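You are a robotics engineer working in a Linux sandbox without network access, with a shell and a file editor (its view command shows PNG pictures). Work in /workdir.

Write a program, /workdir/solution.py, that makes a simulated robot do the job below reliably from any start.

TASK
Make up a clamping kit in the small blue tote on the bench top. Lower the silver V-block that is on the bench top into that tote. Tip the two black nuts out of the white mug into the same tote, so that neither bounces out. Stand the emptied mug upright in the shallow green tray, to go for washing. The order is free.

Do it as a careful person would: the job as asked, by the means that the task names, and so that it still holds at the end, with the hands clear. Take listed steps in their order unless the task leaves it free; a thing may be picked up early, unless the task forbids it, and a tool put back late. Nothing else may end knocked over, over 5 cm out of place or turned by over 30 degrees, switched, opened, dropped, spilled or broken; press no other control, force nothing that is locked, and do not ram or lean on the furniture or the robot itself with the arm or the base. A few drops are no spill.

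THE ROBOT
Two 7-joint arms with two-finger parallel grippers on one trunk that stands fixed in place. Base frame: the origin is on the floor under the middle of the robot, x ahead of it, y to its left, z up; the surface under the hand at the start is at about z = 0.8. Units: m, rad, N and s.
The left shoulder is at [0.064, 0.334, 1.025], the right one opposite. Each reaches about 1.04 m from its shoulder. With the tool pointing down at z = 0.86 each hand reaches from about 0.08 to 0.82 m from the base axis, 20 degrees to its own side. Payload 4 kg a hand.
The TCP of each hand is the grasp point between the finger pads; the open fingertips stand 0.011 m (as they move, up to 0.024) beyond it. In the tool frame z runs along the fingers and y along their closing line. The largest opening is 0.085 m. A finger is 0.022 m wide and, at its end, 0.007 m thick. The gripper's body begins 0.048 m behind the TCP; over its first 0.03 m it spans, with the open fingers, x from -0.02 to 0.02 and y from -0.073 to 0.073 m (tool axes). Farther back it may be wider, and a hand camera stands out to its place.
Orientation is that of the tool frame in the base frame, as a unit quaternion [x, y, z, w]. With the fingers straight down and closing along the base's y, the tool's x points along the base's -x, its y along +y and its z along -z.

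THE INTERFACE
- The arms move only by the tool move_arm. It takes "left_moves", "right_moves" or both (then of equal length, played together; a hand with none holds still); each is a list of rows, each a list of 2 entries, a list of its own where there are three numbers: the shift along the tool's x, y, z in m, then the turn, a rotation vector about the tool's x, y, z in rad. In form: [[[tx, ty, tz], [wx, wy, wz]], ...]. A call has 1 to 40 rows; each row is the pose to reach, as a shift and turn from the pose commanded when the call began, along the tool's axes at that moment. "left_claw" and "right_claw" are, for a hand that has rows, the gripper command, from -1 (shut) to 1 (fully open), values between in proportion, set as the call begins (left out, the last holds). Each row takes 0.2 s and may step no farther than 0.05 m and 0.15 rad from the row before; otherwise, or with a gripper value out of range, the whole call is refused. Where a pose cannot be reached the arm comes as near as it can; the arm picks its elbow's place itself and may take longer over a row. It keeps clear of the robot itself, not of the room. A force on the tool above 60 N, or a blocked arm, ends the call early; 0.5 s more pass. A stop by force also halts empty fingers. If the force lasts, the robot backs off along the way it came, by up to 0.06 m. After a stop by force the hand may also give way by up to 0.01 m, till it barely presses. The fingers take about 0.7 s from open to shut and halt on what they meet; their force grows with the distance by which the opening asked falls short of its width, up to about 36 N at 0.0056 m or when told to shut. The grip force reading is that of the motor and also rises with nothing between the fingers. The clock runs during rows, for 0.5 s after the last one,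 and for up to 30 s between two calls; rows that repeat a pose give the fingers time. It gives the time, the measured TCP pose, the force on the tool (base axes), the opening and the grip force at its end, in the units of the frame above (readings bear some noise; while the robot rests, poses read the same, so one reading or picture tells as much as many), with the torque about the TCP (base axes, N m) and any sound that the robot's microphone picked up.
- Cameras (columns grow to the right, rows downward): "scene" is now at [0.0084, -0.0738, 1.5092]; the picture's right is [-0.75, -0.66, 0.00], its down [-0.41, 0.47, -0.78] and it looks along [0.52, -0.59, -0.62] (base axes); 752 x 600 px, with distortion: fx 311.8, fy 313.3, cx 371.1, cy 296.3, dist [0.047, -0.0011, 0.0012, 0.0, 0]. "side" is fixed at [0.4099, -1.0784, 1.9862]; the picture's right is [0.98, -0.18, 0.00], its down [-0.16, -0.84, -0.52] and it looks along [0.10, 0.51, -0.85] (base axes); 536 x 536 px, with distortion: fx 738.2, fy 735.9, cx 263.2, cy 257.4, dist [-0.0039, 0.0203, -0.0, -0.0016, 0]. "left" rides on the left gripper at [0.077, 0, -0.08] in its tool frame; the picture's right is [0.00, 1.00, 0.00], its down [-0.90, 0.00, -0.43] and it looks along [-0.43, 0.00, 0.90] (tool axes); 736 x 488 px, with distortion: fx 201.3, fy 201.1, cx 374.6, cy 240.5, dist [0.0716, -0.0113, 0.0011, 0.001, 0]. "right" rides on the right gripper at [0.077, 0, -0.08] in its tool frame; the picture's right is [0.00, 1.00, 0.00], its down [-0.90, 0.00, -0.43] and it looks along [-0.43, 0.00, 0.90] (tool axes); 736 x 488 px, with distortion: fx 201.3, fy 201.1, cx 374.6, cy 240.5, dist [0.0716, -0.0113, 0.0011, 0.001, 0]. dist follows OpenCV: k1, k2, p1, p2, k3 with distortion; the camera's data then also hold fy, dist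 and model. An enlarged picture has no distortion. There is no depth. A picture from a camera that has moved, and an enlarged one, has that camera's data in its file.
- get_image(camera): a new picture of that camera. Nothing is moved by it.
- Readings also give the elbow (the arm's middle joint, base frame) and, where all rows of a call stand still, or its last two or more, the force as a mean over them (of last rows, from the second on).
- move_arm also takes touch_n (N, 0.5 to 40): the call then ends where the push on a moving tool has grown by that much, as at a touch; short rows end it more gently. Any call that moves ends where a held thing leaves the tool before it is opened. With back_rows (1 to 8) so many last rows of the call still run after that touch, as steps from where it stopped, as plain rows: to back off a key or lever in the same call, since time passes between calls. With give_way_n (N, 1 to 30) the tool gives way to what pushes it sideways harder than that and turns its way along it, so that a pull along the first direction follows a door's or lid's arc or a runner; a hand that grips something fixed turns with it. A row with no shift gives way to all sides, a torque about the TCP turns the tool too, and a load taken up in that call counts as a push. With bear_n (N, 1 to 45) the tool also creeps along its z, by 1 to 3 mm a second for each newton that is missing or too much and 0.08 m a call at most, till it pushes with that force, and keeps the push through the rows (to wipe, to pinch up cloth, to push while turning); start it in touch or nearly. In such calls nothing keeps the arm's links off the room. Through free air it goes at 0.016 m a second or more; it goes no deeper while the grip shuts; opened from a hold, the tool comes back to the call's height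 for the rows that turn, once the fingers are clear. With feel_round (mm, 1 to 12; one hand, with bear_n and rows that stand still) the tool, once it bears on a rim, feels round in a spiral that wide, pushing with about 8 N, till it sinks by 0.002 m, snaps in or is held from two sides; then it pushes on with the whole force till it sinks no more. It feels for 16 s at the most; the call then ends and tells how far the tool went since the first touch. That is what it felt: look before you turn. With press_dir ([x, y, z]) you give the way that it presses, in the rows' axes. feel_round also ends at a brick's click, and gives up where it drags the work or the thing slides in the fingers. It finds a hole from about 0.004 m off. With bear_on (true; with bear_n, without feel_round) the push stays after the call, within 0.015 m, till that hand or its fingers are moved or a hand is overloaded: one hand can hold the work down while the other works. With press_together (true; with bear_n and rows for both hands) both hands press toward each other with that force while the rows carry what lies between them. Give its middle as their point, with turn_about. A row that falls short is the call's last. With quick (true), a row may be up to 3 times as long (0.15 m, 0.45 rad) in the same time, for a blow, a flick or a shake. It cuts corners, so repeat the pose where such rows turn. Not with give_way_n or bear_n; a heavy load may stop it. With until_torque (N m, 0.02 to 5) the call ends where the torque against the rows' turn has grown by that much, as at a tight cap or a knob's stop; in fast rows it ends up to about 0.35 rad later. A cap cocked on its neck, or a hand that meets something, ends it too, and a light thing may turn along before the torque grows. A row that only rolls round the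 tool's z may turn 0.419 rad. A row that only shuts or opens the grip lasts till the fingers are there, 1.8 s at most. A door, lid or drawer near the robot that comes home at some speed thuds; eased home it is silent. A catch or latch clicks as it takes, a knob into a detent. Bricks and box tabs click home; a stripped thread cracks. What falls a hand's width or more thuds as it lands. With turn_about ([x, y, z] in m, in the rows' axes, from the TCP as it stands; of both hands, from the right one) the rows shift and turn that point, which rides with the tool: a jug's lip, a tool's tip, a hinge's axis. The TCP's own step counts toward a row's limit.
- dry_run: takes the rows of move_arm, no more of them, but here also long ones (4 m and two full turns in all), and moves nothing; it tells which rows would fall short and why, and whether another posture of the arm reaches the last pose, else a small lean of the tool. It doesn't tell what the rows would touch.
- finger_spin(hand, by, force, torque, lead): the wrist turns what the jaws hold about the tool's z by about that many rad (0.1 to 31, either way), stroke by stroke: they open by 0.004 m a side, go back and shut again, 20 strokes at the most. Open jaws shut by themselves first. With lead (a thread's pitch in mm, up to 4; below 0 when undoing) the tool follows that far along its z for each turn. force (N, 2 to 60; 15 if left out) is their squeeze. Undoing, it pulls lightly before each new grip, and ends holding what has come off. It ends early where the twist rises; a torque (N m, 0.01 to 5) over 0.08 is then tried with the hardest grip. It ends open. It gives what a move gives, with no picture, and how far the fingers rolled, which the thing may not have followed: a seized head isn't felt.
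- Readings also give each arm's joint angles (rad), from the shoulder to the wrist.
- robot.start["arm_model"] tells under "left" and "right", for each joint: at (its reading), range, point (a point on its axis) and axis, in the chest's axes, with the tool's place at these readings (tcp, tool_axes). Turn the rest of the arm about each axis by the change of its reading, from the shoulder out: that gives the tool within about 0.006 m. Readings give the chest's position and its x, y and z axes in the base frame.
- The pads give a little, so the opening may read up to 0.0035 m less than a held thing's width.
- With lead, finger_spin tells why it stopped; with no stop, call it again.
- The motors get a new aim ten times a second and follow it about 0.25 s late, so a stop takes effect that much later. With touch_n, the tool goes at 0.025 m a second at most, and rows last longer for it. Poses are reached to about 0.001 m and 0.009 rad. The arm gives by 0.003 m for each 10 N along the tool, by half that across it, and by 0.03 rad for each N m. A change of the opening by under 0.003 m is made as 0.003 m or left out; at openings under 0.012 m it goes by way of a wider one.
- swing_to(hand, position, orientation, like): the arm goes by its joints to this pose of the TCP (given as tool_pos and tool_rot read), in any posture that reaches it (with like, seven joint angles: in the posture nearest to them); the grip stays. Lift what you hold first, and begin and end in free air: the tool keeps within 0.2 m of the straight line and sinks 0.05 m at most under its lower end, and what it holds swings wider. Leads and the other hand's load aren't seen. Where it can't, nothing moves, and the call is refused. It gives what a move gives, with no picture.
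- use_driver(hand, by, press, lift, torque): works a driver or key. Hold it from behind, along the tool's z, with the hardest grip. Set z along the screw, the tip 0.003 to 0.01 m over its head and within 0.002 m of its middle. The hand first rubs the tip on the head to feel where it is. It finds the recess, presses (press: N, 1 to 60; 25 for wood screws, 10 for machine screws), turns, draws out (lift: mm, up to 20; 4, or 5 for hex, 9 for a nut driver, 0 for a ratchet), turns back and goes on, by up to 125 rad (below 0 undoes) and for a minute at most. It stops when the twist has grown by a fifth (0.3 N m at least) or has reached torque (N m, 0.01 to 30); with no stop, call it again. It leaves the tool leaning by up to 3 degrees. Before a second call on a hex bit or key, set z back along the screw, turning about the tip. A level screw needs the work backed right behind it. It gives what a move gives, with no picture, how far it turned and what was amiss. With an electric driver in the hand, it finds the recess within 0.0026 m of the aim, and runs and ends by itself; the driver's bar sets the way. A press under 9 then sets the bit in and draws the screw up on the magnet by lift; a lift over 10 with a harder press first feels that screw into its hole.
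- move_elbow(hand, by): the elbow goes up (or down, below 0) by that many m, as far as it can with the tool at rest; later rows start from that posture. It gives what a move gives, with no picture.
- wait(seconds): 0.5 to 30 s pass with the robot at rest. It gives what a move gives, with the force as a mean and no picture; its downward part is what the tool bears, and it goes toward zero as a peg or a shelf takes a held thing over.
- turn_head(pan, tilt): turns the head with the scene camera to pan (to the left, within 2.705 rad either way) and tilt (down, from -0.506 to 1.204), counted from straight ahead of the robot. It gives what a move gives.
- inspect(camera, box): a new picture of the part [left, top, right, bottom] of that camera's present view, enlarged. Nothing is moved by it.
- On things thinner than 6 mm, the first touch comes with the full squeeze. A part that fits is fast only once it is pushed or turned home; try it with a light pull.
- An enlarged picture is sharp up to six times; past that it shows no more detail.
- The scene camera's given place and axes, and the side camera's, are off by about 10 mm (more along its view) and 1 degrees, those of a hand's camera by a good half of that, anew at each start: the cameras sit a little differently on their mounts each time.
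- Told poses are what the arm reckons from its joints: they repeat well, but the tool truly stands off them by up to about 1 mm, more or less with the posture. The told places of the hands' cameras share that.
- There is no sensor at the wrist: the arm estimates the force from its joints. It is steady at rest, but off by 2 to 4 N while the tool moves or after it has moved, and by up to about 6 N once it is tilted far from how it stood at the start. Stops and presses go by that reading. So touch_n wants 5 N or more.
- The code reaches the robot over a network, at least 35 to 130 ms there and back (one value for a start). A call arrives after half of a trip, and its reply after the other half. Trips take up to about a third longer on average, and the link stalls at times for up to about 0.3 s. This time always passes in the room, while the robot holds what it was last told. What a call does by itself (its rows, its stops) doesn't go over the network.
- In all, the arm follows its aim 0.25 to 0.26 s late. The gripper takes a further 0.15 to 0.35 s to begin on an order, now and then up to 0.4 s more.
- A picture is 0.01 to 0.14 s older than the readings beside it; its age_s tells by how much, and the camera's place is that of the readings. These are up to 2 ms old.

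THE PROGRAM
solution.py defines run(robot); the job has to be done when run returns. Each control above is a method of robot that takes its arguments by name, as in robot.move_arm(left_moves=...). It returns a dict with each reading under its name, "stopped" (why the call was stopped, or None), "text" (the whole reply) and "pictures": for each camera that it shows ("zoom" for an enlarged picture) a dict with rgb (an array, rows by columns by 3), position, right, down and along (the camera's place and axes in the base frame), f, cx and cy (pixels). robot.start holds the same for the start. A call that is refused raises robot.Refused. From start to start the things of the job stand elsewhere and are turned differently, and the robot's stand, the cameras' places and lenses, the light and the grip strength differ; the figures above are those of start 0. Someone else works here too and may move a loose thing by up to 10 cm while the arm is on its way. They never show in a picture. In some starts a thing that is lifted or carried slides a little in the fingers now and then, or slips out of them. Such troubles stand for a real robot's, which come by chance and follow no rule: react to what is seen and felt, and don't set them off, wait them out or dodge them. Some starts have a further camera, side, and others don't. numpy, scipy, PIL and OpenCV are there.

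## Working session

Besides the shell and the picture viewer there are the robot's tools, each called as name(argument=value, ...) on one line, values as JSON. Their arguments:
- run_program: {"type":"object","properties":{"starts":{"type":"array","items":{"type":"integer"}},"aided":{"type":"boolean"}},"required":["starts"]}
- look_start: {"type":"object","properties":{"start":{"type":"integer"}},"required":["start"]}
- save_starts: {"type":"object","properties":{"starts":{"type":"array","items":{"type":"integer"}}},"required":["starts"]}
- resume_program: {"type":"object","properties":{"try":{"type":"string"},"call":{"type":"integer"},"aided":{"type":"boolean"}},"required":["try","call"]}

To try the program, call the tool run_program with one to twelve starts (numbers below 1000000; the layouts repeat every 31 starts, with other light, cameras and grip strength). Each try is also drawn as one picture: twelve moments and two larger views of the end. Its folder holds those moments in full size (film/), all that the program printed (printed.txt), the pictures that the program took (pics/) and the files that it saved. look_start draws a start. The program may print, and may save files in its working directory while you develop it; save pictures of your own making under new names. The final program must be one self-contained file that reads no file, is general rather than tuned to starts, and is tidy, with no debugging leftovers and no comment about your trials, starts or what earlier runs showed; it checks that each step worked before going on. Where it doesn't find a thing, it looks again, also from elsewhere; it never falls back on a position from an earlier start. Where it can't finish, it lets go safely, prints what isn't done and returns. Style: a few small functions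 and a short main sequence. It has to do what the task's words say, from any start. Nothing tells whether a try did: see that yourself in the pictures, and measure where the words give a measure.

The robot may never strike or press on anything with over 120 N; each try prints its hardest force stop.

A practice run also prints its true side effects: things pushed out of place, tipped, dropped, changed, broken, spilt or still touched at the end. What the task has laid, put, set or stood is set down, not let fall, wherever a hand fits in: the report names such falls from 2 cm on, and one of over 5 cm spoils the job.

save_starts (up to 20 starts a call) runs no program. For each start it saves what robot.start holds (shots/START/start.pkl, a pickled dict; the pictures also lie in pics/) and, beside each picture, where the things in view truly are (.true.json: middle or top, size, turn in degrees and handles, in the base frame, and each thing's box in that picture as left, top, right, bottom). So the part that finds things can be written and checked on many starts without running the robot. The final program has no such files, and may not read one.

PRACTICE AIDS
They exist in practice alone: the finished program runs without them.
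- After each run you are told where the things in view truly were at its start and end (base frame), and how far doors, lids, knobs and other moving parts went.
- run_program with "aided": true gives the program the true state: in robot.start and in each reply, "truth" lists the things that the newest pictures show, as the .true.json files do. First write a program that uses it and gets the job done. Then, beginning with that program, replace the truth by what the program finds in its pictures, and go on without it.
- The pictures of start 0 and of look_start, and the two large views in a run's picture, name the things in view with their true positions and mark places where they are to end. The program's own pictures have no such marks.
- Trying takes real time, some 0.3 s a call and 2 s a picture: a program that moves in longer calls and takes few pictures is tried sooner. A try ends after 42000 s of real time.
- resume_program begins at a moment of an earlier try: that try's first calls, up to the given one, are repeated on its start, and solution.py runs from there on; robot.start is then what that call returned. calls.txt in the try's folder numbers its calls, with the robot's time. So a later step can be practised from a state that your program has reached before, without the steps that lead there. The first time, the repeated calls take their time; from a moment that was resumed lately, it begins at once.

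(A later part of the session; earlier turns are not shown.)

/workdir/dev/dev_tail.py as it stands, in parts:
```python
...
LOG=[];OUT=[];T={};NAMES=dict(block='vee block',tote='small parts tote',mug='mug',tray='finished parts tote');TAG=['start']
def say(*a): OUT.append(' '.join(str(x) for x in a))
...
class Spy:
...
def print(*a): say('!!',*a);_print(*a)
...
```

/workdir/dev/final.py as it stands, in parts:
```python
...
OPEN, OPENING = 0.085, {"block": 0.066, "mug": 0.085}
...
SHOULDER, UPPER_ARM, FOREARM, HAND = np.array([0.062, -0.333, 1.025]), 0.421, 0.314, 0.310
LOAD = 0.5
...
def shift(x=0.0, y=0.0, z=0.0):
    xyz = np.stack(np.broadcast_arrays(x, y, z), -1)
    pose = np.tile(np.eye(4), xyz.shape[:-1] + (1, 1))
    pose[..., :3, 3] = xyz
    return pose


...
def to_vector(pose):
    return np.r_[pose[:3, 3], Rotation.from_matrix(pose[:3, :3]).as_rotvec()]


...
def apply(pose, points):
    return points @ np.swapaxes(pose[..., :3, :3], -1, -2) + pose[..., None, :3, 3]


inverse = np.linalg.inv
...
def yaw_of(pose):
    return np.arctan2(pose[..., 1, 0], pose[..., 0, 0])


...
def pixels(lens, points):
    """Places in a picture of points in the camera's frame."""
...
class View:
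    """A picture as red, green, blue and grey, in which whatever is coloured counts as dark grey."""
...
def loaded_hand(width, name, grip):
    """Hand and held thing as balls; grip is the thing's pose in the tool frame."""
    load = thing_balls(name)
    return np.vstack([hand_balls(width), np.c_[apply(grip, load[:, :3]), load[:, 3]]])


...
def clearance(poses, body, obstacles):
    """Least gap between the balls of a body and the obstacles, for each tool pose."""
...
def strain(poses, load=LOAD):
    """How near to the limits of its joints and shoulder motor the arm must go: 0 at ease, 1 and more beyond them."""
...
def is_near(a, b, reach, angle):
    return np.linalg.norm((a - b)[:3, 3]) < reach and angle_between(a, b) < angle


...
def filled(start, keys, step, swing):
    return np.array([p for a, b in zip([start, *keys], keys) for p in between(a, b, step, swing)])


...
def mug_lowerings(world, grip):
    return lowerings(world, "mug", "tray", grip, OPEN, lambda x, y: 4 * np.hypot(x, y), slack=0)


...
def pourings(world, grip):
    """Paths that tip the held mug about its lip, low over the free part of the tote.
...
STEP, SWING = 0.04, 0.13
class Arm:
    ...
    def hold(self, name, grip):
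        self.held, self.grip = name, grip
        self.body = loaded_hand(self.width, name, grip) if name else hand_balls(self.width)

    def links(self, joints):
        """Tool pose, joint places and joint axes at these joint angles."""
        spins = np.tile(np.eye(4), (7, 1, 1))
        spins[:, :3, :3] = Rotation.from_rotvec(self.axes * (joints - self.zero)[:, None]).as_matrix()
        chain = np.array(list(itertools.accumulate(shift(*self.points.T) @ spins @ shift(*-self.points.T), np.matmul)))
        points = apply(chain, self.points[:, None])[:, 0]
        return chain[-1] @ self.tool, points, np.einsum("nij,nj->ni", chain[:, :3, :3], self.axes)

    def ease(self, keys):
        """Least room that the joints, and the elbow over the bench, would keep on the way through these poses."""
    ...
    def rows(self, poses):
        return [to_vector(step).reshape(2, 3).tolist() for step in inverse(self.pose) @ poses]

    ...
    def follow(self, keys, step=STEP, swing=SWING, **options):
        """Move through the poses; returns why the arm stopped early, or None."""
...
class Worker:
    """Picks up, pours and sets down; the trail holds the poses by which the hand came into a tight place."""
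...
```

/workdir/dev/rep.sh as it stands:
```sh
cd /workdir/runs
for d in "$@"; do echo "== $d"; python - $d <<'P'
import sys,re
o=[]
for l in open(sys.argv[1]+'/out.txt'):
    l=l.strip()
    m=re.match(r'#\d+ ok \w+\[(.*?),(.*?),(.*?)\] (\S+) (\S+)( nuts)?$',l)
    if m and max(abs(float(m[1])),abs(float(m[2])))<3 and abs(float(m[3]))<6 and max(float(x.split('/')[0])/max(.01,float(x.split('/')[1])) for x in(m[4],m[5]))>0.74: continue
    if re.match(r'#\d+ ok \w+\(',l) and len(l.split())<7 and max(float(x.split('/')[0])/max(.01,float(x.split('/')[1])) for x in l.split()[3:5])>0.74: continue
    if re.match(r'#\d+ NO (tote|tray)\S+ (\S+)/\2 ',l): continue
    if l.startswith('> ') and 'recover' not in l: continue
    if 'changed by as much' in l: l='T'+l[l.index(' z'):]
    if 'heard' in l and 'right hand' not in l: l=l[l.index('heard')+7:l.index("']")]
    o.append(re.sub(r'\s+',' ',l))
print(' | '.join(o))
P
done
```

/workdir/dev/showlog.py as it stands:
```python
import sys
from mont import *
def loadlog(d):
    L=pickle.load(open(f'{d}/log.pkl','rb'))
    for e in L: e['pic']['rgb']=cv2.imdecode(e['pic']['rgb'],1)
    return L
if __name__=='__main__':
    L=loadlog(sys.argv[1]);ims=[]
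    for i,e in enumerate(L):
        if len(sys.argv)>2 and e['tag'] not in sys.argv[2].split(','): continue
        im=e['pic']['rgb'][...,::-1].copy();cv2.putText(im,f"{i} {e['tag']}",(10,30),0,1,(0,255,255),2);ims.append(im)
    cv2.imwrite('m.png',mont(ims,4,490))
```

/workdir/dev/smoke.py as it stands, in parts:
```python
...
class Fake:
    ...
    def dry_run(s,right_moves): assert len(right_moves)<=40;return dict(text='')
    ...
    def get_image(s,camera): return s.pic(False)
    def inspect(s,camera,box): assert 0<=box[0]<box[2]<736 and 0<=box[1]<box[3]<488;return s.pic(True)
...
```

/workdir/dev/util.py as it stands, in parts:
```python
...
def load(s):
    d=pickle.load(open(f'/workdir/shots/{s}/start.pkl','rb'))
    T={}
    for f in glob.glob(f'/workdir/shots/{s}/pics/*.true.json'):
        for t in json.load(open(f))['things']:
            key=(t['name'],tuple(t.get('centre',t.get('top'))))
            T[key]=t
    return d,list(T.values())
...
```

run_program(starts=[77,78,79,80,81,83,84], aided=true)

```text
start 77: the program ran to its end; ended at 179 s after 120 calls; force stops 0; side effects: none; picture: runs/021_start77/film.png
truly, at the start (base frame, m): vee block middle [0.76, -0.637, 0.82], turned 89.0 degrees; small parts tote middle [0.556, -0.684, 0.85], turned -84.0 degrees; mug middle [0.479, -0.438, 0.847], turned -90.0 degrees; tee nut middle [0.479, -0.436, 0.816], turned -90.0 degrees; flange nut middle [0.479, -0.404, 0.815], turned -90.0 degrees; finished parts tote top [0.712, -0.187, 0.805], turned 117.0 degrees; die block middle [0.459, -0.002, 0.81], turned -88.0 degrees; die block middle [0.459, -0.09, 0.81], turned -88.0 degrees; die block middle [0.379, -0.001, 0.81], turned -93.0 degrees; die block middle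 [0.379, -0.091, 0.81], turned -89.0 degrees; die block middle [0.46, -0.179, 0.81], turned -89.0 degrees; die block middle [0.379, -0.179, 0.81], turned -90.0 degrees; die block middle [0.459, -0.271, 0.81], turned -86.0 degrees; die block middle [0.38, -0.272, 0.81], turned -91.0 degrees; finished parts tote middle [0.712, -0.187, 0.84], turned 117.0 degrees
truly, at the end (base frame, m): vee block middle [0.568, -0.704, 0.825], turned 63.0 degrees; small parts tote middle [0.558, -0.681, 0.85], turned -84.0 degrees; mug middle [0.749, -0.207, 0.852], turned -41.0 degrees; tee nut middle [0.606, -0.671, 0.814], turned 72.0 degrees; flange nut middle [0.604, -0.6, 0.817], turned -4.0 degrees; finished parts tote top [0.712, -0.187, 0.805], turned 117.0 degrees; die block middle [0.38, -0.272, 0.81], turned -91.0 degrees; die block middle [0.459, -0.271, 0.81], turned -86.0 degrees; die block middle [0.379, -0.179, 0.81], turned -90.0 degrees; die block middle [0.46, -0.179, 0.81], turned -89.0 degrees
truly, parts that move: grinding room bench first drawer slides from 0 (shut) to 372 (open) mm: 0 at the start, 0 to 0 on the way, 0 at the end; grinding room bench second drawer slides from 0 (shut) to 372 (open) mm: 0 at the start, 0 to 0 on the way, 0 at the end

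start 78: the program ran to its end; ended at 207 s after 120 calls; force stops 0; side effects: none; picture: runs/021_start78/film.png
truly, at the start (base frame, m): vee block middle [0.621, -0.685, 0.82], turned -13.0 degrees; small parts tote middle [0.364, -0.637, 0.85], turned 178.0 degrees; mug middle [0.402, -0.438, 0.847], turned -90.0 degrees; tee nut middle [0.402, -0.436, 0.816], turned -90.0 degrees; flange nut middle [0.402, -0.404, 0.815], turned -90.0 degrees; finished parts tote top [0.648, -0.296, 0.805], turned -86.0 degrees; die block middle [0.382, -0.09, 0.81], turned -88.0 degrees; die block middle [0.382, -0.002, 0.81], turned -88.0 degrees; die block middle [0.383, -0.179, 0.81], turned -89.0 degrees; die block middle [0.303, -0.091, 0.81], turned -88.0 degrees; die block middle [0.302, -0.001, 0.81], turned -93.0 degrees; die block middle [0.303, -0.179, 0.81], turned -90.0 degrees; die block middle [0.383, -0.271, 0.81], turned -86.0 degrees; die block middle [0.304, -0.272, 0.81], turned -91.0 degrees
truly, at the end (base frame, m): vee block middle [0.378, -0.638, 0.825], turned -60.0 degrees; small parts tote middle [0.364, -0.637, 0.85], turned 178.0 degrees; mug middle [0.641, -0.269, 0.852], turned 92.0 degrees; tee nut middle [0.284, -0.622, 0.819], turned 123.0 degrees; flange nut middle [0.44, -0.668, 0.813], turned -54.0 degrees; finished parts tote top [0.648, -0.296, 0.805], turned -86.0 degrees; die block middle [0.383, -0.271, 0.81], turned -86.0 degrees; die block middle [0.304, -0.272, 0.81], turned -91.0 degrees; die block middle [0.383, -0.179, 0.81], turned -89.0 degrees; die block middle [0.303, -0.179, 0.81], turned -90.0 degrees; finished parts tote middle [0.648, -0.296, 0.84], turned -86.0 degrees
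truly, parts that move: grinding room bench first drawer slides from 0 (shut) to 372 (open) mm: 0 at the start, 0 to 0 on the way, 0 at the end; grinding room bench second drawer slides from 0 (shut) to 372 (open) mm: 0 at the start, 0 to 0 on the way, 0 at the end

start 79: the program ran to its end; ended at 191 s after 119 calls; force stops 0; side effects: none; picture: runs/021_start79/film.png
truly, at the start (base frame, m): vee block middle [0.729, -0.626, 0.82], turned 108.0 degrees; small parts tote middle [0.432, -0.665, 0.85], turned -92.0 degrees; mug middle [0.51, -0.361, 0.847], turned -90.0 degrees; tee nut middle [0.51, -0.359, 0.816], turned -90.0 degrees; finished parts tote top [0.774, -0.373, 0.805], turned -72.0 degrees; die block middle [0.49, -0.013, 0.81], turned -88.0 degrees; die block middle [0.41, -0.014, 0.81], turned -89.0 degrees; die block middle [0.49, -0.101, 0.81], turned -89.0 degrees; die block middle [0.41, -0.102, 0.81], turned -90.0 degrees; die block middle [0.49, 0.075, 0.81], turned -88.0 degrees; die block middle [0.41, 0.076, 0.81], turned -93.0 degrees; die block middle [0.49, -0.194, 0.81], turned -86.0 degrees; die block middle [0.411, -0.195, 0.81], turned -91.0 degrees
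truly, at the end (base frame, m): vee block middle [0.44, -0.688, 0.825], turned 55.0 degrees; small parts tote middle [0.432, -0.665, 0.85], turned -92.0 degrees; mug middle [0.775, -0.386, 0.852], turned -20.0 degrees; tee nut middle [0.475, -0.646, 0.814], turned -44.0 degrees; flange nut middle [0.468, -0.617, 0.817], turned 88.0 degrees; finished parts tote top [0.774, -0.373, 0.805], turned -72.0 degrees; die block middle [0.411, -0.195, 0.81], turned -91.0 degrees; die block middle [0.49, -0.194, 0.81], turned -86.0 degrees
truly, parts that move: grinding room bench first drawer slides from 0 (shut) to 372 (open) mm: 0 at the start, 0 to 0 on the way, 0 at the end; grinding room bench second drawer slides from 0 (shut) to 372 (open) mm: 0 at the start, 0 to 0 on the way, 0 at the end

start 80: the program ran to its end; ended at 225 s after 133 calls; force stops 0; side effects: none; picture: runs/021_start80/film.png
truly, at the start (base frame, m): vee block middle [0.703, -0.491, 0.82], turned 12.0 degrees; small parts tote middle [0.437, -0.654, 0.85], turned 55.0 degrees; mug middle [0.465, -0.438, 0.847], turned -90.0 degrees; tee nut middle [0.465, -0.436, 0.816], turned -90.0 degrees; flange nut middle [0.465, -0.404, 0.815], turned -90.0 degrees; finished parts tote top [0.689, -0.28, 0.805], turned -120.0 degrees; die block middle [0.365, -0.091, 0.81], turned -89.0 degrees; die block middle [0.365, -0.001, 0.81], turned -93.0 degrees; die block middle [0.445, -0.09, 0.81], turned -88.0 degrees; die block middle [0.444, -0.002, 0.81], turned -88.0 degrees; die block middle [0.365, -0.179, 0.81], turned -90.0 degrees; die block middle [0.445, -0.179, 0.81], turned -89.0 degrees; die block middle [0.366, -0.272, 0.81], turned -91.0 degrees; die block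 middle [0.445, -0.271, 0.81], turned -86.0 degrees
truly, at the end (base frame, m): vee block middle [0.446, -0.669, 0.825], turned 50.0 degrees; small parts tote middle [0.436, -0.653, 0.85], turned 55.0 degrees; mug middle [0.684, -0.282, 0.852], turned -57.0 degrees; tee nut middle [0.516, -0.632, 0.819], turned 83.0 degrees; flange nut middle [0.422, -0.609, 0.817], turned -109.0 degrees; finished parts tote top [0.689, -0.28, 0.805], turned -120.0 degrees; die block middle [0.366, -0.272, 0.81], turned -91.0 degrees; die block middle [0.445, -0.271, 0.81], turned -86.0 degrees; die block middle [0.365, -0.179, 0.81], turned -90.0 degrees; die block middle [0.445, -0.179, 0.81], turned -89.0 degrees
truly, parts that move: grinding room bench first drawer slides from 0 (shut) to 372 (open) mm: 0 at the start, 0 to 0 on the way, 0 at the end
empty_and_stand_mug: stopped in row 5 (right hand): the arm was blocked (forearm on something outside); the commanded pose is now the measured one

start 81: the program ran to its end; ended at 188 s after 120 calls; force stops 0; side effects: none; picture: runs/021_start81/film.png
truly, at the start (base frame, m): vee block middle [0.784, -0.639, 0.82], turned -15.0 degrees; small parts tote middle [0.548, -0.707, 0.85], turned 175.0 degrees; mug middle [0.547, -0.438, 0.847], turned -90.0 degrees; tee nut middle [0.547, -0.436, 0.816], turned -90.0 degrees; flange nut middle [0.547, -0.404, 0.815], turned -90.0 degrees; finished parts tote top [0.753, -0.158, 0.805], turned 93.0 degrees; die block middle [0.446, -0.001, 0.81], turned -93.0 degrees; die block middle [0.526, -0.002, 0.81], turned -88.0 degrees; die block middle [0.447, -0.091, 0.81], turned -89.0 degrees; die block middle [0.527, -0.09, 0.81], turned -88.0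 degrees; die block middle [0.447, -0.179, 0.81], turned -90.0 degrees; die block middle [0.527, -0.179, 0.81], turned -89.0 degrees; die block middle [0.448, -0.272, 0.81], turned -91.0 degrees; die block middle [0.527, -0.271, 0.81], turned -86.0 degrees
truly, at the end (base frame, m): vee block middle [0.567, -0.717, 0.825], turned -61.0 degrees; small parts tote middle [0.548, -0.707, 0.85], turned 175.0 degrees; mug middle [0.808, -0.227, 0.852], turned -54.0 degrees; tee nut middle [0.467, -0.748, 0.814], turned -148.0 degrees; flange nut middle [0.538, -0.757, 0.813], turned -87.0 degrees; finished parts tote top [0.753, -0.158, 0.805], turned 93.0 degrees; die block middle [0.448, -0.272, 0.81], turned -91.0 degrees; die block middle [0.527, -0.271, 0.81], turned -86.0 degrees; die block middle [0.447, -0.179, 0.81], turned -90.0 degrees; die block middle [0.527, -0.179, 0.81], turned -89.0 degrees
truly, parts that move: grinding room bench first drawer slides from 0 (shut) to 372 (open) mm: 0 at the start, 0 to 0 on the way, 0 at the end; grinding room bench second drawer slides from 0 (shut) to 372 (open) mm: 0 at the start, 0 to 0 on the way, 0 at the end

start 83: the program ran to its end; ended at 218 s after 125 calls; force stops 0; side effects: none; picture: runs/021_start83/film.png
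truly, at the start (base frame, m): vee block middle [0.599, -0.714, 0.82], turned 20.0 degrees; small parts tote middle [0.418, -0.699, 0.85], turned 3.0 degrees; mug middle [0.46, -0.438, 0.847], turned -90.0 degrees; tee nut middle [0.46, -0.436, 0.816], turned -90.0 degrees; finished parts tote top [0.694, -0.407, 0.805], turned -58.0 degrees; die block middle [0.361, -0.091, 0.81], turned -89.0 degrees; die block middle [0.44, -0.09, 0.81], turned -88.0 degrees; die block middle [0.36, -0.001, 0.81], turned -93.0 degrees; die block middle [0.44, -0.002, 0.81], turned -88.0 degrees; die block middle [0.361, -0.179, 0.81], turned -90.0 degrees; die block middle [0.441, -0.179, 0.81], turned -89.0 degrees; die block middle [0.362, -0.272, 0.81], turned -91.0 degrees; die block middle [0.441, -0.271, 0.81], turned -86.0 degrees
truly, at the end (base frame, m): vee block middle [0.433, -0.698, 0.825], turned -52.0 degrees; small parts tote middle [0.417, -0.7, 0.85], turned 4.0 degrees; mug middle [0.763, -0.445, 0.852], turned -43.0 degrees; tee nut middle [0.354, -0.753, 0.814], turned 167.0 degrees; flange nut middle [0.382, -0.755, 0.821], turned -86.0 degrees; finished parts tote top [0.694, -0.407, 0.805], turned -58.0 degrees; die block middle [0.362, -0.272, 0.81], turned -91.0 degrees; die block middle [0.441, -0.271, 0.81], turned -86.0 degrees; die block middle [0.361, -0.179, 0.81], turned -90.0 degrees; die block middle [0.441, -0.179, 0.81], turned -89.0 degrees
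truly, parts that move: grinding room bench first drawer slides from 0 (shut) to 372 (open) mm: 0 at the start, 0 to 0 on the way, 0 at the end; grinding room bench second drawer slides from 0 (shut) to 372 (open) mm: 0 at the start, 0 to 0 on the way, 0 at the end
empty_and_stand_mug: found no way that the arm can reach

start 84: the program ran to its end; ended at 200 s after 120 calls; force stops 0; side effects: none; picture: runs/021_start84/film.png
truly, at the start (base frame, m): vee block middle [0.782, -0.479, 0.82], turned -5.0 degrees; small parts tote middle [0.8, -0.751, 0.85], turned -158.0 degrees; mug middle [0.629, -0.438, 0.847], turned -90.0 degrees; tee nut middle [0.629, -0.436, 0.816], turned -90.0 degrees; flange nut middle [0.629, -0.404, 0.815], turned -90.0 degrees; finished parts tote top [0.786, -0.119, 0.805], turned -94.0 degrees; die block middle [0.529, -0.001, 0.81], turned -93.0 degrees; die block middle [0.53, -0.091, 0.81], turned -88.0 degrees; die block middle [0.609, -0.002, 0.81], turned -88.0 degrees; die block middle [0.609, -0.09, 0.81], turned -88.0 degrees; die block middle [0.53, -0.179, 0.81], turned -90.0 degrees; die block middle [0.61, -0.179, 0.81], turned -89.0 degrees; die block middle [0.531, -0.272, 0.81], turned -91.0 degrees
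truly, at the end (base frame, m): vee block middle [0.784, -0.76, 0.825], turned -67.0 degrees; small parts tote middle [0.801, -0.751, 0.85], turned -159.0 degrees; mug middle [0.826, -0.186, 0.852], turned -73.0 degrees; tee nut middle [0.839, -0.719, 0.819], turned -120.0 degrees; flange nut middle [0.815, -0.707, 0.813], turned -113.0 degrees; finished parts tote top [0.786, -0.119, 0.805], turned -94.0 degrees; die block middle [0.531, -0.272, 0.81], turned -91.0 degrees; die block middle [0.609, -0.271, 0.81], turned -86.0 degrees; die block middle [0.53, -0.179, 0.81], turned -90.0 degrees
truly, parts that move: grinding room bench first drawer slides from 0 (shut) to 372 (open) mm: 0 at the start, 0 to 0 on the way, 0 at the end; grinding room bench second drawer slides from 0 (shut) to 372 (open) mm: 0 at the start, 0 to 0 on the way, 0 at the end
```

```bash
cd /workdir/runs; sh /workdir/dev/rep.sh 021_* | sed 's/survey.*mount[^|]*|//'; grep -B12 -A12 blocked 021_start80/out.txt | cut -c1-170 | tail -40
```

```text
== 021_start77
 end az22 lean15 roll0 gap 56 | width 0.05 force 38.8 | T z 0.840 | end az10 lean9 roll0 touch foot 0.8069 gap 13 | end az-75 lean69 roll-0 gap 78 | width 0.0773 force 38.3 | #21 held tilt 0 depth 45 nuts 0 [-1. -2. -0.] | thud | end az-40 lean87 roll45 foot 1.0038 gap 14 | ~~ tote moved by [2. 3.] tilt 0 | #24 held tilt 6 depth 40 empty 6 [-2. -2. -1.] | #26 held tilt 37 depth 34 empty 37 [ 2. -1. -1.] | #27 NO tray[0.4,-0.1,0.1] 0.06/0.08 0.12/0.21 | T z 0.865 | end az-53 lean62 roll-0 touch foot 0.8044 gap 16 | #31 count 2 | END t 178.8 cpu 29 pics 32
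== 021_start78
 end az26 lean0 roll-0 gap 102 | width 0.0439 force 31.3 | T z 0.838 | end az-31 lean0 roll0 touch foot 0.8050 gap 16 | end az-70 lean54 roll0 gap 82 | width 0.0785 force 31.5 | #21 held tilt 1 depth 29 nuts 0 [-1. -2. -1.] | thud, thud | end az107 lean99 roll-45 foot 1.0436 gap 14 | #24 GONE tray[-0.7,-1.5,-0.1] | #24 held tilt 0 depth 30 empty 0 [-2. -3. -0.] | #26 held tilt 14 depth 29 empty 13 [ 1. -1. -2.] | T z 0.871 | end az94 lean54 roll-0 touch foot 0.8050 gap 15 | #31 count 3 | END t 207.4 cpu 55 pics 32
== 021_start79
 end az42 lean9 roll-0 gap 30 | width 0.05 force 22.7 | T z 0.837 | end az8 lean8 roll0 touch foot 0.8050 gap 13 | end az-75 lean69 roll0 gap 64 | width 0.078 force 23.4 | #21 held tilt 1 depth 12 nuts 1 [ 1. -2. -1.] | thud, thud | end az-57 lean102 roll50 foot 1.0413 gap 14 | #24 held tilt 1 depth -2 empty 1 [ 3. -4. -3.] | #26 held tilt 43 depth -1 empty 43 [ 1. 1. -6.] | T z 0.912 | end az8 lean68 roll0 touch foot 0.8155 gap 20 | #31 count 2 | END t 190.9 cpu 35 pics 32
== 021_start80
 #11 ok block[0.4,-0.4,-0.1] 0.72/1.00 0.72/1.00 | end az65 lean0 roll-0 gap 23 | width 0.05 force 42.8 | T z 0.837 | end az111 lean0 roll-0 touch foot 0.8052 gap 15 | end az-51 lean53 roll-0 gap 20 | width 0.0772 force 42.9 | #21 held tilt 0 depth 29 nuts 0 [-0. -1. -0.] | . 5 (right hand): the arm was blocked (forearm on something ou ['heard: thud'] w 0.0772 F [2.4, -1.9, -2.8] z 1.009 | !! empty_and_stand_mug: stopped in row 5 (right hand): the arm was blocked (forearm on something outside); the commanded pose is now the measured one | > recover t 133 cpu 22 | #25 held tilt 29 depth 28 empty 29 [-1. -1. -1.] | end az-52 lean112 roll-50 foot 1.0573 gap 15 | #28 held tilt 28 depth 29 empty 28 [-0. -1. -0.] | #30 held tilt 29 depth 28 empty 29 [ 1.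 -1. -1.] | T z 0.878 | end az-38 lean54 roll-0 touch foot 0.8113 gap 18 | #35 count 2 | END t 225.0 cpu 59 pics 36
== 021_start81
 end az8 lean21 roll-0 gap 43 | width 0.0439 force 21.5 | #12 ok tote[-0.8,-3.6,-0.2] 0.62/0.62 0.62/0.62 | T z 0.842 | end az-24 lean10 roll-0 touch foot 0.8097 gap 14 | #14 ok block[-1.5,-3.5,-0.1] 1.00/1.00 1.00/1.00 | #19 ok mug[0.1,-3.9,-2.0] 0.94/1.00 0.97/1.00 nuts | #20 ok mug[-0.4,-3.7,-2.0] 0.94/1.00 0.94/1.00 nuts | end az-71 lean69 roll-0 gap 58 | width 0.0781 force 21.8 | #21 held tilt 0 depth 46 nuts 0 [-1. -3. 1.] | thud, thud | end az28 lean67 roll-21 foot 0.9809 gap 13 | #24 held tilt 0 depth 45 empty 0 [-1. -3. 1.] | #26 held tilt 47 depth 46 empty 44 [ 1. -3. 1.] | T z 0.860 | end az-63 lean72 roll-0 touch foot 0.8110 gap 4 | #29 ok mug[1.8,-3.5,-2.0] 0.97/1.00 1.00/1.00 | #31 ok tote[-1.4,-3.6,-0.3] 1.00/1.00 1.00/1.00 | #31 count 2 | END t 188.0 cpu 36 pics 32
== 021_start83
 end az-134 lean0 roll-0 gap 29 | width 0.0439 force 26.1 | T z 0.838 | end az-38 lean0 roll0 touch foot 0.8049 gap 15 | end az-65 lean69 roll0 gap 16 | width 0.0779 force 25.9 | #21 held tilt 0 depth 45 nuts 0 [-2. -1. 0.] | #23 ok tote[-3.0,-0.8,1.2] 0.40/0.40 0.40/0.40 | thud, thud | end az55 lean85 roll-43 foot 1.0066 gap 16 | #24 held tilt 3 depth 40 empty 3 [ 1. -2. -1.] | #26 held tilt 49 depth 43 empty 47 [-1. 0. 1.] | !! empty_and_stand_mug: found no way that the arm can reach | > recover t 160 cpu 49 | #27 ok tray[-3.0,-1.6,-0.0] 0.46/0.46 0.46/0.46 | #28 held tilt 49 depth 41 empty 47 [-1. -0. -0.] | T z 0.859 | end az-16 lean74 roll-0 touch foot 0.8049 gap -3 | #33 count 2 | END t 218.4 cpu 65 pics 34
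== 021_start84
 end az6 lean33 roll0 gap 15 | width 0.044 force 40.3 | T z 0.837 | end az-38 lean32 roll0 touch foot 0.8050 gap 1 | end az-63 lean69 roll0 gap 30 | width 0.0781 force 40.8 | #21 held tilt 0 depth 45 nuts 0 [-1. -1. -1.] | thud | end az-49 lean87 roll44 foot 1.0075 gap 14 | #24 held tilt 0 depth 45 empty 0 [-0. -1. -1.] | #26 held tilt 43 depth 45 empty 44 [ 2. -1. -2.] | T z 0.855 | end az-69 lean69 roll0 touch foot 0.8049 gap 6 | #31 count 4 | END t 199.8 cpu 44 pics 32
> locate mug t 89 cpu 11
  #16 ok mug[0.5,-0.3,2.0] 0.92/1.00 0.94/1.00 nuts
> pick mug t 91 cpu 12
  #18 ok mug[0.1,-0.5,-2.0] 0.94/1.00 0.92/1.00 nuts
  #19 ok mug[0.3,-0.4,-2.0] 0.89/1.00 0.92/1.00 nuts
  #20 ok mug[0.6,-0.7,-2.0] 0.94/1.00 0.89/1.00 nuts
  end az-51 lean53 roll-0   gap 20
  width 0.0772 force 42.9
> pour  t 112 cpu 16
  #21 held tilt 0 depth 29 nuts 0 [-0. -1. -0.]
  #22 ok tote[-0.5,0.1,0.1] 0.38/0.38 0.38/0.38 
  #23 NO tote[-0.5,0.1,0.1] 0.35/0.35 0.35/0.35 
    . 5 (right hand): the arm was blocked (forearm on something ou ['heard: thud'] w 0.0772 F [2.4, -1.9, -2.8] z 1.009
!! empty_and_stand_mug: stopped in row 5 (right hand): the arm was blocked (forearm on something outside); the commanded pose is now the measured one
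> recover  t 133 cpu 22
> locate tote t 135 cpu 22
  #24 ok tote[1.0,-0.0,0.2] 0.60/0.60 0.60/0.60 
> pour  t 139 cpu 23
  #25 held tilt 29 depth 28 empty 29 [-1. -1. -1.]
  #26 ok tote[-1.4,0.7,0.2] 0.40/0.40 0.31/0.31 
  #27 NO tote[-1.4,0.7,0.2] 0.33/0.33 0.27/0.27 
  end az-52 lean112 roll-50  foot 1.0573 gap 15
  #28 held tilt 28 depth 29 empty 28 [-0. -1. -0.]
> locate tray t 188 cpu 48
  #29 ok tray[1.2,-0.0,-0.6] 0.46/0.46 0.46/0.46 
  #30 held tilt 29 depth 28 empty 29 [ 1. -1. -1.]
```

```bash
cd /workdir/dev; cat > r1.py <<'E'
from pics import *
import time
np.set_printoptions(precision=3,suppress=True,linewidth=160)
L=loadlog('../runs/021_start80');e=L[22];w=e['world']
print({k:(p[:2,3].round(3),round(np.degrees(yaw_of(p)))) for k,p in w.items()})
print('pose22',e['pose'][:3,3],'pose23',L[23]['pose'][:3,3])
for n,path in enumerate(pourings(L[21]['world'],e['grip'])):
    print(n,'match' if is_near(path[0],e['pose'],.005,.03) else '', 'wrist',*[(p@shift(z=-HAND))[:3,3] for p in path[[0,3,6]]],'strain',strain(path,.4).max())
    if n>6: break
L=loadlog('../runs/021_start83');e=L[27];w=e['world']
print({k:(p[:2,3].round(3),round(np.degrees(yaw_of(p)))) for k,p in w.items()})
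for j in (27,29):
  e=L[j];print('grip',to_vector(e['grip']))
  for n,path in enumerate(mug_lowerings(e['world'],e['grip'])):
    print(n,path[-1][:3,3],np.degrees(np.arctan2(path[-1][1,2],path[-1][0,2])).round(),strain(path,np.linspace(LOAD,.15,8)).max().round(2),clearance(path,loaded_hand(OPEN,'mug',e['grip']),e['world']).min().round(4))
E
python r1.py; ls ../runs/021_start80/film; grep -n "" ../runs/021_start80/calls.txt | sed -n '84,98p'
```

```text
{'tote': (array([ 0.437, -0.653]), 55), 'tray': (array([ 0.69 , -0.279]), 60), 'wall': (array([ 0.92, -0.68]), 0), 'block': (array([ 0.446, -0.669]), 50)}
pose22 [ 0.528 -0.619  1.04 ] pose23 [ 0.521 -0.619  1.005]
0  wrist [ 0.156 -0.833  1.072] [ 0.146 -0.824  0.96 ] [ 0.159 -0.834  0.896] strain 0.2580480004680352
1  wrist [ 0.467 -0.331  1.073] [ 0.455 -0.326  0.959] [ 0.47  -0.332  0.895] strain 0.08000000000000002
2 match wrist [ 0.406 -0.34   1.098] [ 0.381 -0.335  0.979] [ 0.387 -0.336  0.909] strain 0.11034297129530349
3  wrist [ 0.134 -0.638  1.085] [ 0.127 -0.651  0.963] [ 0.135 -0.637  0.898] strain 0.15614887856989737
4  wrist [ 0.455 -0.342  1.087] [ 0.477 -0.333  0.976] [ 0.469 -0.336  0.907] strain 0.08000000000000002
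5  wrist [ 0.141 -0.771  1.096] [ 0.125 -0.752  0.983] [ 0.129 -0.756  0.914] strain 0.09669865414823564
6  wrist [ 0.219 -0.9    1.091] [ 0.205 -0.895  0.961] [ 0.22  -0.9    0.897] strain 0.4841063017502145
7  wrist [ 0.211 -0.874  1.077] [ 0.216 -0.887  0.96 ] [ 0.211 -0.872  0.895] strain 0.16000000000000003
{'tote': (array([ 0.415, -0.7  ]), 4), 'tray': (array([ 0.692, -0.409]), 122), 'wall': (array([ 0.91, -0.68]), 0), 'block': (array([ 0.431, -0.698]), -53)}
grip [-0.05   0.     0.015  2.355  0.311  1.801]
grip [-0.051  0.     0.017  2.369  0.312  1.786]
0 [ 0.708 -0.475  0.859] -83.0 0.1 -0.0008
1 [ 0.746 -0.432  0.859] -24.0 0.36 -0.001
2 [ 0.687 -0.348  0.859] 91.0 0.2 -0.001
00_0s.png
01_16s.png
02_33s.png
03_49s.png
04_70s.png
05_80s.png
06_97s.png
07_112s.png
08_133s.png
09_173s.png
10_213s.png
11_225s.png
84:84 128.4 s move_arm
85:85 128.5 s get_image
86:86 130.1 s move_arm
87:87 131.7 s move_arm
88:88 133.2 s move_arm
89:89 135.4 s move_arm
90:90 135.9 s dry_run
91:91 139.0 s move_arm
92:92 139.1 s get_image
93:93 139.2 s get_image
94:94 163.2 s dry_run
95:95 169.5 s move_arm
96:96 169.6 s dry_run
97:97 169.6 s get_image
98:98 171.7 s move_arm
```

View /workdir/runs/021_start80/film/08_133s.png

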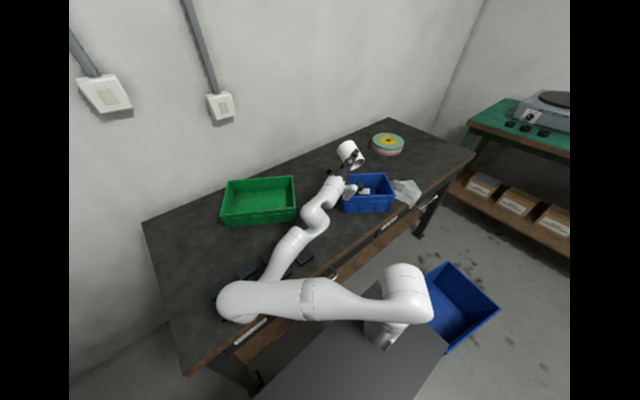

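```bash
cd /workdir/dev; grep -n "" ../runs/021_start80/calls.txt | sed -n '76,85p' | tr '\n' ' '
cat > resume_head.py <<'E'

def restore(robot, logdir, index, model_from=20):
    """dev only: a Worker in the state of a logged picture"""
    e=pickle.load(open(f'/workdir/runs/{logdir}/log.pkl','rb'))[index]
    d=pickle.load(open(f'/workdir/shots/{model_from}/start.pkl','rb'))
    spy=Spy(robot);spy.start=dict(robot.wait(seconds=0.5));spy.last=spy.start
    spy.start.update(arm_model=d['arm_model'],pictures=robot.get_image(camera='right')['pictures'])
    w=Worker(spy);w.scene.world=dict(e['world']);w.scene.eye.mount=e['mount']
    if e['held']: w.arm.hold(e['held'],e['grip'])
    return w,e
def finish(w):
    say('END t',w.arm.reading['clock'],'cpu %.0f'%time.process_time(),'pics',len(LOG))
    pickle.dump(LOG,open('log.pkl','wb'));open('out.txt','w').write('\n'.join(OUT)+'\n')
E
cat > p1.py <<'E'
def run(robot):
    w,e=restore(robot,'021_start80',22);arm=w.arm
    np.set_printoptions(precision=2,suppress=True,linewidth=150)
    path=list(itertools.islice(pourings(w.scene.world,arm.grip),3))
    path=[p for p in path if is_near(p[0],e['pose'],.01,.05)][0]
    def pred(keys):
        joints=np.array(arm.reading["right_joint angles"])
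        for pose in filled(arm.pose, keys, 0.02, 0.06):
            tool, points, axes = arm.links(joints)
            jacobian = np.vstack([np.cross(axes, tool[:3, 3] - points).T, axes.T])
            miss = np.r_[pose[:3, 3] - tool[:3, 3], to_vector(pose @ inverse(tool))[3:]]
            joints = joints + jacobian.T @ np.linalg.solve(jacobian @ jacobian.T + 1e-4 * np.eye(6), miss)
        return joints,points[3]
    say('limits',arm.limits);say('now',arm.reading['right_joint angles'],arm.reading['right_elbow'])
    P=[pred(list(path[:i+1])) for i in range(7)]
    say(robot.dry_run(right_moves=arm.rows(path))['text'][:600])
    for i in range(6):
        q1=pred([path[i]]);s=arm.follow([path[i]],step=.01 if i else STEP,swing=.03 if i else SWING)
        say(i,s,'\n  real',np.array(arm.reading['right_joint angles']),np.array(arm.reading['right_elbow']),'\n  pred',*P[i],'\n  one ',*q1)
        if s: break
    finish(w)
E
cat final.py dev_tail.py resume_head.py p1.py > ../solution.py
```

```text
76:76 106.1 s move_arm 77:77 107.7 s move_arm 78:78 112.0 s move_arm 79:79 112.0 s get_image 80:80 118.1 s dry_run 81:81 126.2 s move_arm 82:82 126.3 s dry_run 83:83 126.3 s get_image 84:84 128.4 s move_arm 85:85 128.5 s get_image 
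```

resume_program(try="021_start80", call=79, aided=true)

```text
start 80: the program ran to its end; ended at 129 s after 9 calls; force stops 0; side effects: mug1 tipped; mug1 is still touched; picture: runs/022_start80/film.png
truly, at the start (base frame, m): vee block middle [0.703, -0.491, 0.82], turned 12.0 degrees; small parts tote middle [0.437, -0.654, 0.85], turned 55.0 degrees; mug middle [0.465, -0.438, 0.847], turned -90.0 degrees; tee nut middle [0.465, -0.436, 0.816], turned -90.0 degrees; flange nut middle [0.465, -0.404, 0.815], turned -90.0 degrees; finished parts tote top [0.689, -0.28, 0.805], turned -120.0 degrees; die block middle [0.365, -0.091, 0.81], turned -89.0 degrees; die block middle [0.365, -0.001, 0.81], turned -93.0 degrees; die block middle [0.445, -0.09, 0.81], turned -88.0 degrees; die block middle [0.444, -0.002, 0.81], turned -88.0 degrees; die block middle [0.365, -0.179, 0.81], turned -90.0 degrees; die block middle [0.445, -0.179, 0.81], turned -89.0 degrees; die block middle [0.366, -0.272, 0.81], turned -91.0 degrees; die block middle [0.445, -0.271, 0.81], turned -86.0 degrees
truly, at the end (base frame, m): vee block middle [0.447, -0.67, 0.825], turned 50.0 degrees; small parts tote middle [0.436, -0.654, 0.85], turned 55.0 degrees; mug middle [0.513, -0.636, 1.007], turned -83.0 degrees; tee nut middle [0.415, -0.591, 0.819], turned 10.0 degrees; flange nut middle [0.357, -0.696, 0.813], turned 169.0 degrees; finished parts tote top [0.689, -0.28, 0.805], turned -120.0 degrees; grey rag middle [0.363, -0.853, 0.807], its own corners [[0.399, -0.802, 0.801], [0.423, -0.88, 0.809], [0.381, -0.958, 0.801], [0.287, -0.815, 0.761]], 62% lying open; die block middle [0.445, -0.271, 0.81], turned -86.0 degrees; die block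 middle [0.366, -0.272, 0.81], turned -91.0 degrees; finished parts tote middle [0.689, -0.28, 0.84], turned -120.0 degrees
truly, parts that move: grinding room bench first drawer slides from 0 (shut) to 372 (open) mm: 0 at the start, 0 to 0 on the way, 0 at the end; grinding room bench second drawer slides from 0 (shut) to 372 (open) mm: 0 at the start, 0 to 0 on the way, 0 at the end
```

```bash
cd /workdir/runs; cat 022_start80/out.txt
```

```text
limits [[-3.05 -2.2  -3.05  0.03 -3.05 -2.04 -3.05]
 [ 3.05  2.2   3.05  2.53  3.05  2.04  3.05]]
now [-1.803, -0.927, -1.511, 2.152, -0.323, 0.464, -0.826] [0.1269, 0.004, 1.2722]
every row is in reach
0 None 
  real [-2.42 -0.95 -1.87  2.15 -1.   -0.37 -1.61] [ 0.31 -0.09  1.27] 
  pred [-2.43 -0.93 -1.89  2.15 -1.01 -0.38 -1.59] [ 0.3  -0.09  1.27] 
  one  [-2.43 -0.93 -1.89  2.15 -1.01 -0.38 -1.59] [ 0.3  -0.09  1.27]
1 None 
  real [-2.51 -1.02 -2.07  2.23 -0.95 -0.64 -1.95] [ 0.34 -0.1   1.24] 
  pred [-2.52 -1.01 -2.09  2.23 -0.96 -0.66 -1.92] [ 0.33 -0.11  1.26] 
  one  [-2.52 -1.02 -2.08  2.22 -0.96 -0.65 -1.93] [ 0.33 -0.11  1.25]
2 None 
  real [-2.52 -1.1  -2.11  2.24 -1.   -0.75 -2.1 ] [ 0.36 -0.1   1.21] 
  pred [-2.54 -1.08 -2.14  2.25 -1.   -0.78 -2.09] [ 0.35 -0.11  1.23] 
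  one  [-2.53 -1.09 -2.12  2.25 -0.99 -0.76 -2.11] [ 0.35 -0.1   1.22]
3 None 
  real [-2.54 -1.17 -2.15  2.25 -1.06 -0.86 -2.26] [ 0.37 -0.1   1.18] 
  pred [-2.56 -1.15 -2.18  2.25 -1.06 -0.88 -2.25] [ 0.37 -0.1   1.2 ] 
  one  [-2.54 -1.17 -2.15  2.25 -1.05 -0.85 -2.26] [ 0.37 -0.1   1.19]
4 None 
  real [-2.55 -1.23 -2.19  2.24 -1.14 -0.94 -2.38] [ 0.38 -0.1   1.16] 
  pred [-2.56 -1.22 -2.2   2.24 -1.14 -0.96 -2.37] [ 0.38 -0.1   1.17] 
  one  [-2.55 -1.24 -2.18  2.24 -1.14 -0.93 -2.38] [ 0.38 -0.1   1.17]
    .  ['heard: thud, thud'] w 0.0772 F [3.0, -0.3, -4.3] z 1.007
5 None 
  real [-2.55 -1.3  -2.2   2.22 -1.24 -0.98 -2.49] [ 0.39 -0.09  1.13] 
  pred [-2.57 -1.29 -2.23  2.22 -1.24 -1.01 -2.48] [ 0.39 -0.1   1.15] 
  one  [-2.56 -1.3  -2.21  2.22 -1.24 -1.   -2.49] [ 0.39 -0.09  1.14]
END t 129.1 cpu 5 pics 0
```

```bash
cd /workdir/dev; cat > p2.py <<'E'
def run(robot):
    print(robot.start['text'][:1500])
    w,e=restore(robot,'021_start80',22);arm=w.arm
    t=w.scene.world['tote'][:3,3]+[0.02,0.1,.13]
    ims=[]
    def shot(cam,half):
        p=robot.get_image(camera=cam)['pictures'][cam];v=View(p)
        c=pixels(p,apply(inverse(v.told),t[None])[0]);h,wd=p['rgb'].shape[:2]
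        b=[max(0,int(c[0]-half)),max(0,int(c[1]-half*.75)),min(wd-1,int(c[0]+half)),min(h-1,int(c[1]+half*.75))]
        ims.append(cv2.resize(robot.inspect(camera=cam,box=b)['pictures']['zoom']['rgb'][...,::-1],(800,600)))
    shot('scene',110)
    try: shot('side',150)
    except Exception as x: print(x)
    print('gap',clearance(arm.pose[None],arm.body,w.scene.world),arm.pose)
    cv2.imwrite('x.png',np.hstack(ims));finish(w)
E
cat final.py dev_tail.py resume_head.py p2.py > ../solution.py
```

```text
(no output)
```

resume_program(try="021_start80", call=88, aided=true)

```text
start 80: the program ran to its end; ended at 135 s after 6 calls; force stops 0; side effects: mug1 tipped; mug1 is still touched; picture: runs/023_start80/film.png
truly, at the start (base frame, m): vee block middle [0.703, -0.491, 0.82], turned 12.0 degrees; small parts tote middle [0.437, -0.654, 0.85], turned 55.0 degrees; mug middle [0.465, -0.438, 0.847], turned -90.0 degrees; tee nut middle [0.465, -0.436, 0.816], turned -90.0 degrees; flange nut middle [0.465, -0.404, 0.815], turned -90.0 degrees; finished parts tote top [0.689, -0.28, 0.805], turned -120.0 degrees; die block middle [0.365, -0.091, 0.81], turned -89.0 degrees; die block middle [0.365, -0.001, 0.81], turned -93.0 degrees; die block middle [0.445, -0.09, 0.81], turned -88.0 degrees; die block middle [0.444, -0.002, 0.81], turned -88.0 degrees; die block middle [0.365, -0.179, 0.81], turned -90.0 degrees; die block middle [0.445, -0.179, 0.81], turned -89.0 degrees; die block middle [0.366, -0.272, 0.81], turned -91.0 degrees; die block middle [0.445, -0.271, 0.81], turned -86.0 degrees
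truly, at the end (base frame, m): vee block middle [0.445, -0.669, 0.825], turned 50.0 degrees; small parts tote middle [0.436, -0.654, 0.85], turned 55.0 degrees; mug middle [0.513, -0.64, 1.003], turned -94.0 degrees; tee nut middle [0.403, -0.658, 0.814], turned 40.0 degrees; finished parts tote top [0.689, -0.28, 0.805], turned -120.0 degrees; grey rag middle [0.363, -0.853, 0.807], its own corners [[0.399, -0.802, 0.801], [0.423, -0.88, 0.809], [0.381, -0.958, 0.801], [0.287, -0.815, 0.761]], 62% lying open; die block middle [0.445, -0.271, 0.81], turned -86.0 degrees; die block middle [0.366, -0.272, 0.81], turned -91.0 degrees; finished parts tote middle [0.689, -0.28, 0.84], turned -120.0 degrees
truly, parts that move: grinding room bench first drawer slides from 0 (shut) to 372 (open) mm: 0 at the start, 0 to 0 on the way, 0 at the end
clock: 133.2
left_tool_pos: [0.2701, 0.3603, 1.2]
left_tool_rot: [1.0, -0.001, 0.0, 0.003]
left_ft_force: [0.7, 1.1, -0.6]
left_ft_torque: [-0.16, 0.02, -0.02]
left_width: 0.0853
left_finger_force: 0.0
left_joint angles: [-0.106, -0.225, 0.033, 1.557, 0.003, 1.81, 0.14]
left_elbow: [-0.034, 0.3248, 1.435]
right_tool_pos: [0.5039, -0.6155, 1.0088]
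right_tool_rot: [0.006, -0.662, 0.689, -0.295]
right_ft_force: [3.1, -1.2, -3.1]
right_ft_torque: [0.13, -0.05, -0.59]
right_width: 0.0768
right_finger_force: 40.5
right_joint angles: [-2.337, -1.892, -1.447, 2.243, -2.714, 0.283, -1.054]
right_elbow: [0.327, -0.036, 0.886]
right joints allow a turn about the tool's z of: [2.269, -4.887]
the right forearm leant on something, up to 67 N
chest position: [-0.0001, -0.0001, 1.0249]
chest axes: [[1.0, 0.0, -0.0001], [0.0, 1.0, 0.0], [0.0001, 0.0, 1.0]]
head pan, tilt: [-0.653, 0.777]
heard: thud
hardest press of base, trunk or arm so far: 66 N
stops so far: 1
stopped in row 5 (right hand): the arm was blocked (forearm on something outside); the commanded pose is now the measured one
gap [0.03545764] [[-0.82590261  0.399884    0.39746404  0.504     ]
 [-0.4131238   0.05052224 -0.90927236 -0.6152    ]
 [-0.38368424 -0.91517227  0.12347515  1.0091    ]
 [ 0.          0.          0.          1.        ]]
```

```bash
cd /workdir/dev; cat > p3.py <<'E'
def run(robot):
    w,e=restore(robot,'021_start80',22);arm=w.arm
    np.set_printoptions(precision=2,suppress=True,linewidth=150)
    L=pickle.load(open('/workdir/runs/021_start80/log.pkl','rb'))
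    path=[p for p in itertools.islice(pourings(L[21]['world'],arm.grip),3) if is_near(p[0],e['pose'],.01,.05)][0]
    def st(t): print(t,np.array(arm.reading['right_joint angles']),np.array(arm.reading['right_elbow']),'ease %.2f'%arm.ease(list(path[1:])),(to_vector(inverse(path[0])@arm.pose)*1e3).round())
    st('arrived')
    for by in (0.1,0.1,0.1):
        arm.reading=robot.move_elbow(hand='right',by=by);st(arm.reading['clock']);print([l for l in arm.reading['text'].split('\n') if 'elbow' in l and 'left' not in l][1:])
    finish(w)
E
cat final.py dev_tail.py resume_head.py p3.py > ../solution.py
```

```text
(no output)
```

resume_program(try="021_start80", call=82, aided=true)

```text
start 80: the program ran to its end; ended at 135 s after 5 calls; force stops 0; side effects: mug1 tipped; mug1 is still touched; picture: runs/024_start80/film.png
truly, at the start (base frame, m): vee block middle [0.703, -0.491, 0.82], turned 12.0 degrees; small parts tote middle [0.437, -0.654, 0.85], turned 55.0 degrees; mug middle [0.465, -0.438, 0.847], turned -90.0 degrees; tee nut middle [0.465, -0.436, 0.816], turned -90.0 degrees; flange nut middle [0.465, -0.404, 0.815], turned -90.0 degrees; finished parts tote top [0.689, -0.28, 0.805], turned -120.0 degrees; die block middle [0.365, -0.091, 0.81], turned -89.0 degrees; die block middle [0.365, -0.001, 0.81], turned -93.0 degrees; die block middle [0.445, -0.09, 0.81], turned -88.0 degrees; die block middle [0.444, -0.002, 0.81], turned -88.0 degrees; die block middle [0.365, -0.179, 0.81], turned -90.0 degrees; die block middle [0.445, -0.179, 0.81], turned -89.0 degrees; die block middle [0.366, -0.272, 0.81], turned -91.0 degrees; die block middle [0.445, -0.271, 0.81], turned -86.0 degrees
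truly, at the end (base frame, m): vee block middle [0.446, -0.669, 0.825], turned 50.0 degrees; small parts tote middle [0.437, -0.654, 0.85], turned 55.0 degrees; mug middle [0.537, -0.641, 1.027], turned -110.0 degrees; tee nut middle [0.568, -0.637, 1.016], turned -107.0 degrees; flange nut middle [0.577, -0.614, 1.028], turned -108.0 degrees; finished parts tote top [0.689, -0.28, 0.805], turned -120.0 degrees; grey rag middle [0.363, -0.853, 0.807], its own corners [[0.399, -0.802, 0.801], [0.423, -0.88, 0.809], [0.381, -0.958, 0.801], [0.287, -0.815, 0.761]], 62% lying open; die block middle [0.445, -0.271, 0.81], turned -86.0 degrees; finished parts tote middle [0.689, -0.28, 0.84], turned -120.0 degrees; die block middle [0.366, -0.272, 0.81], turned -91.0 degrees
truly, parts that move: grinding room bench first drawer slides from 0 (shut) to 372 (open) mm: 0 at the start, 0 to 0 on the way, 0 at the end
arrived [-2.36 -1.3  -1.5   2.15 -2.43  0.22 -0.33] [ 0.34 -0.04  1.13] ease -0.77 [  0.  -1.  -0.   2.   0. -10.]
132.9 [-2.36 -1.21 -1.59  2.15 -2.98  0.17  0.27] [ 0.33 -0.04  1.17] ease -0.81 [ 0. -0. -0.  2.  2. -8.]
[]
133.8 [-2.36 -1.21 -1.59  2.15 -2.98  0.17  0.26] [ 0.33 -0.04  1.17] ease -0.81 [ 0. -0.  0.  2.  2. -8.]
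[]
134.7 [-2.36 -1.21 -1.59  2.15 -2.98  0.17  0.26] [ 0.33 -0.04  1.17] ease -0.81 [ 0. -0.  0.  1.  3. -9.]
[]
```

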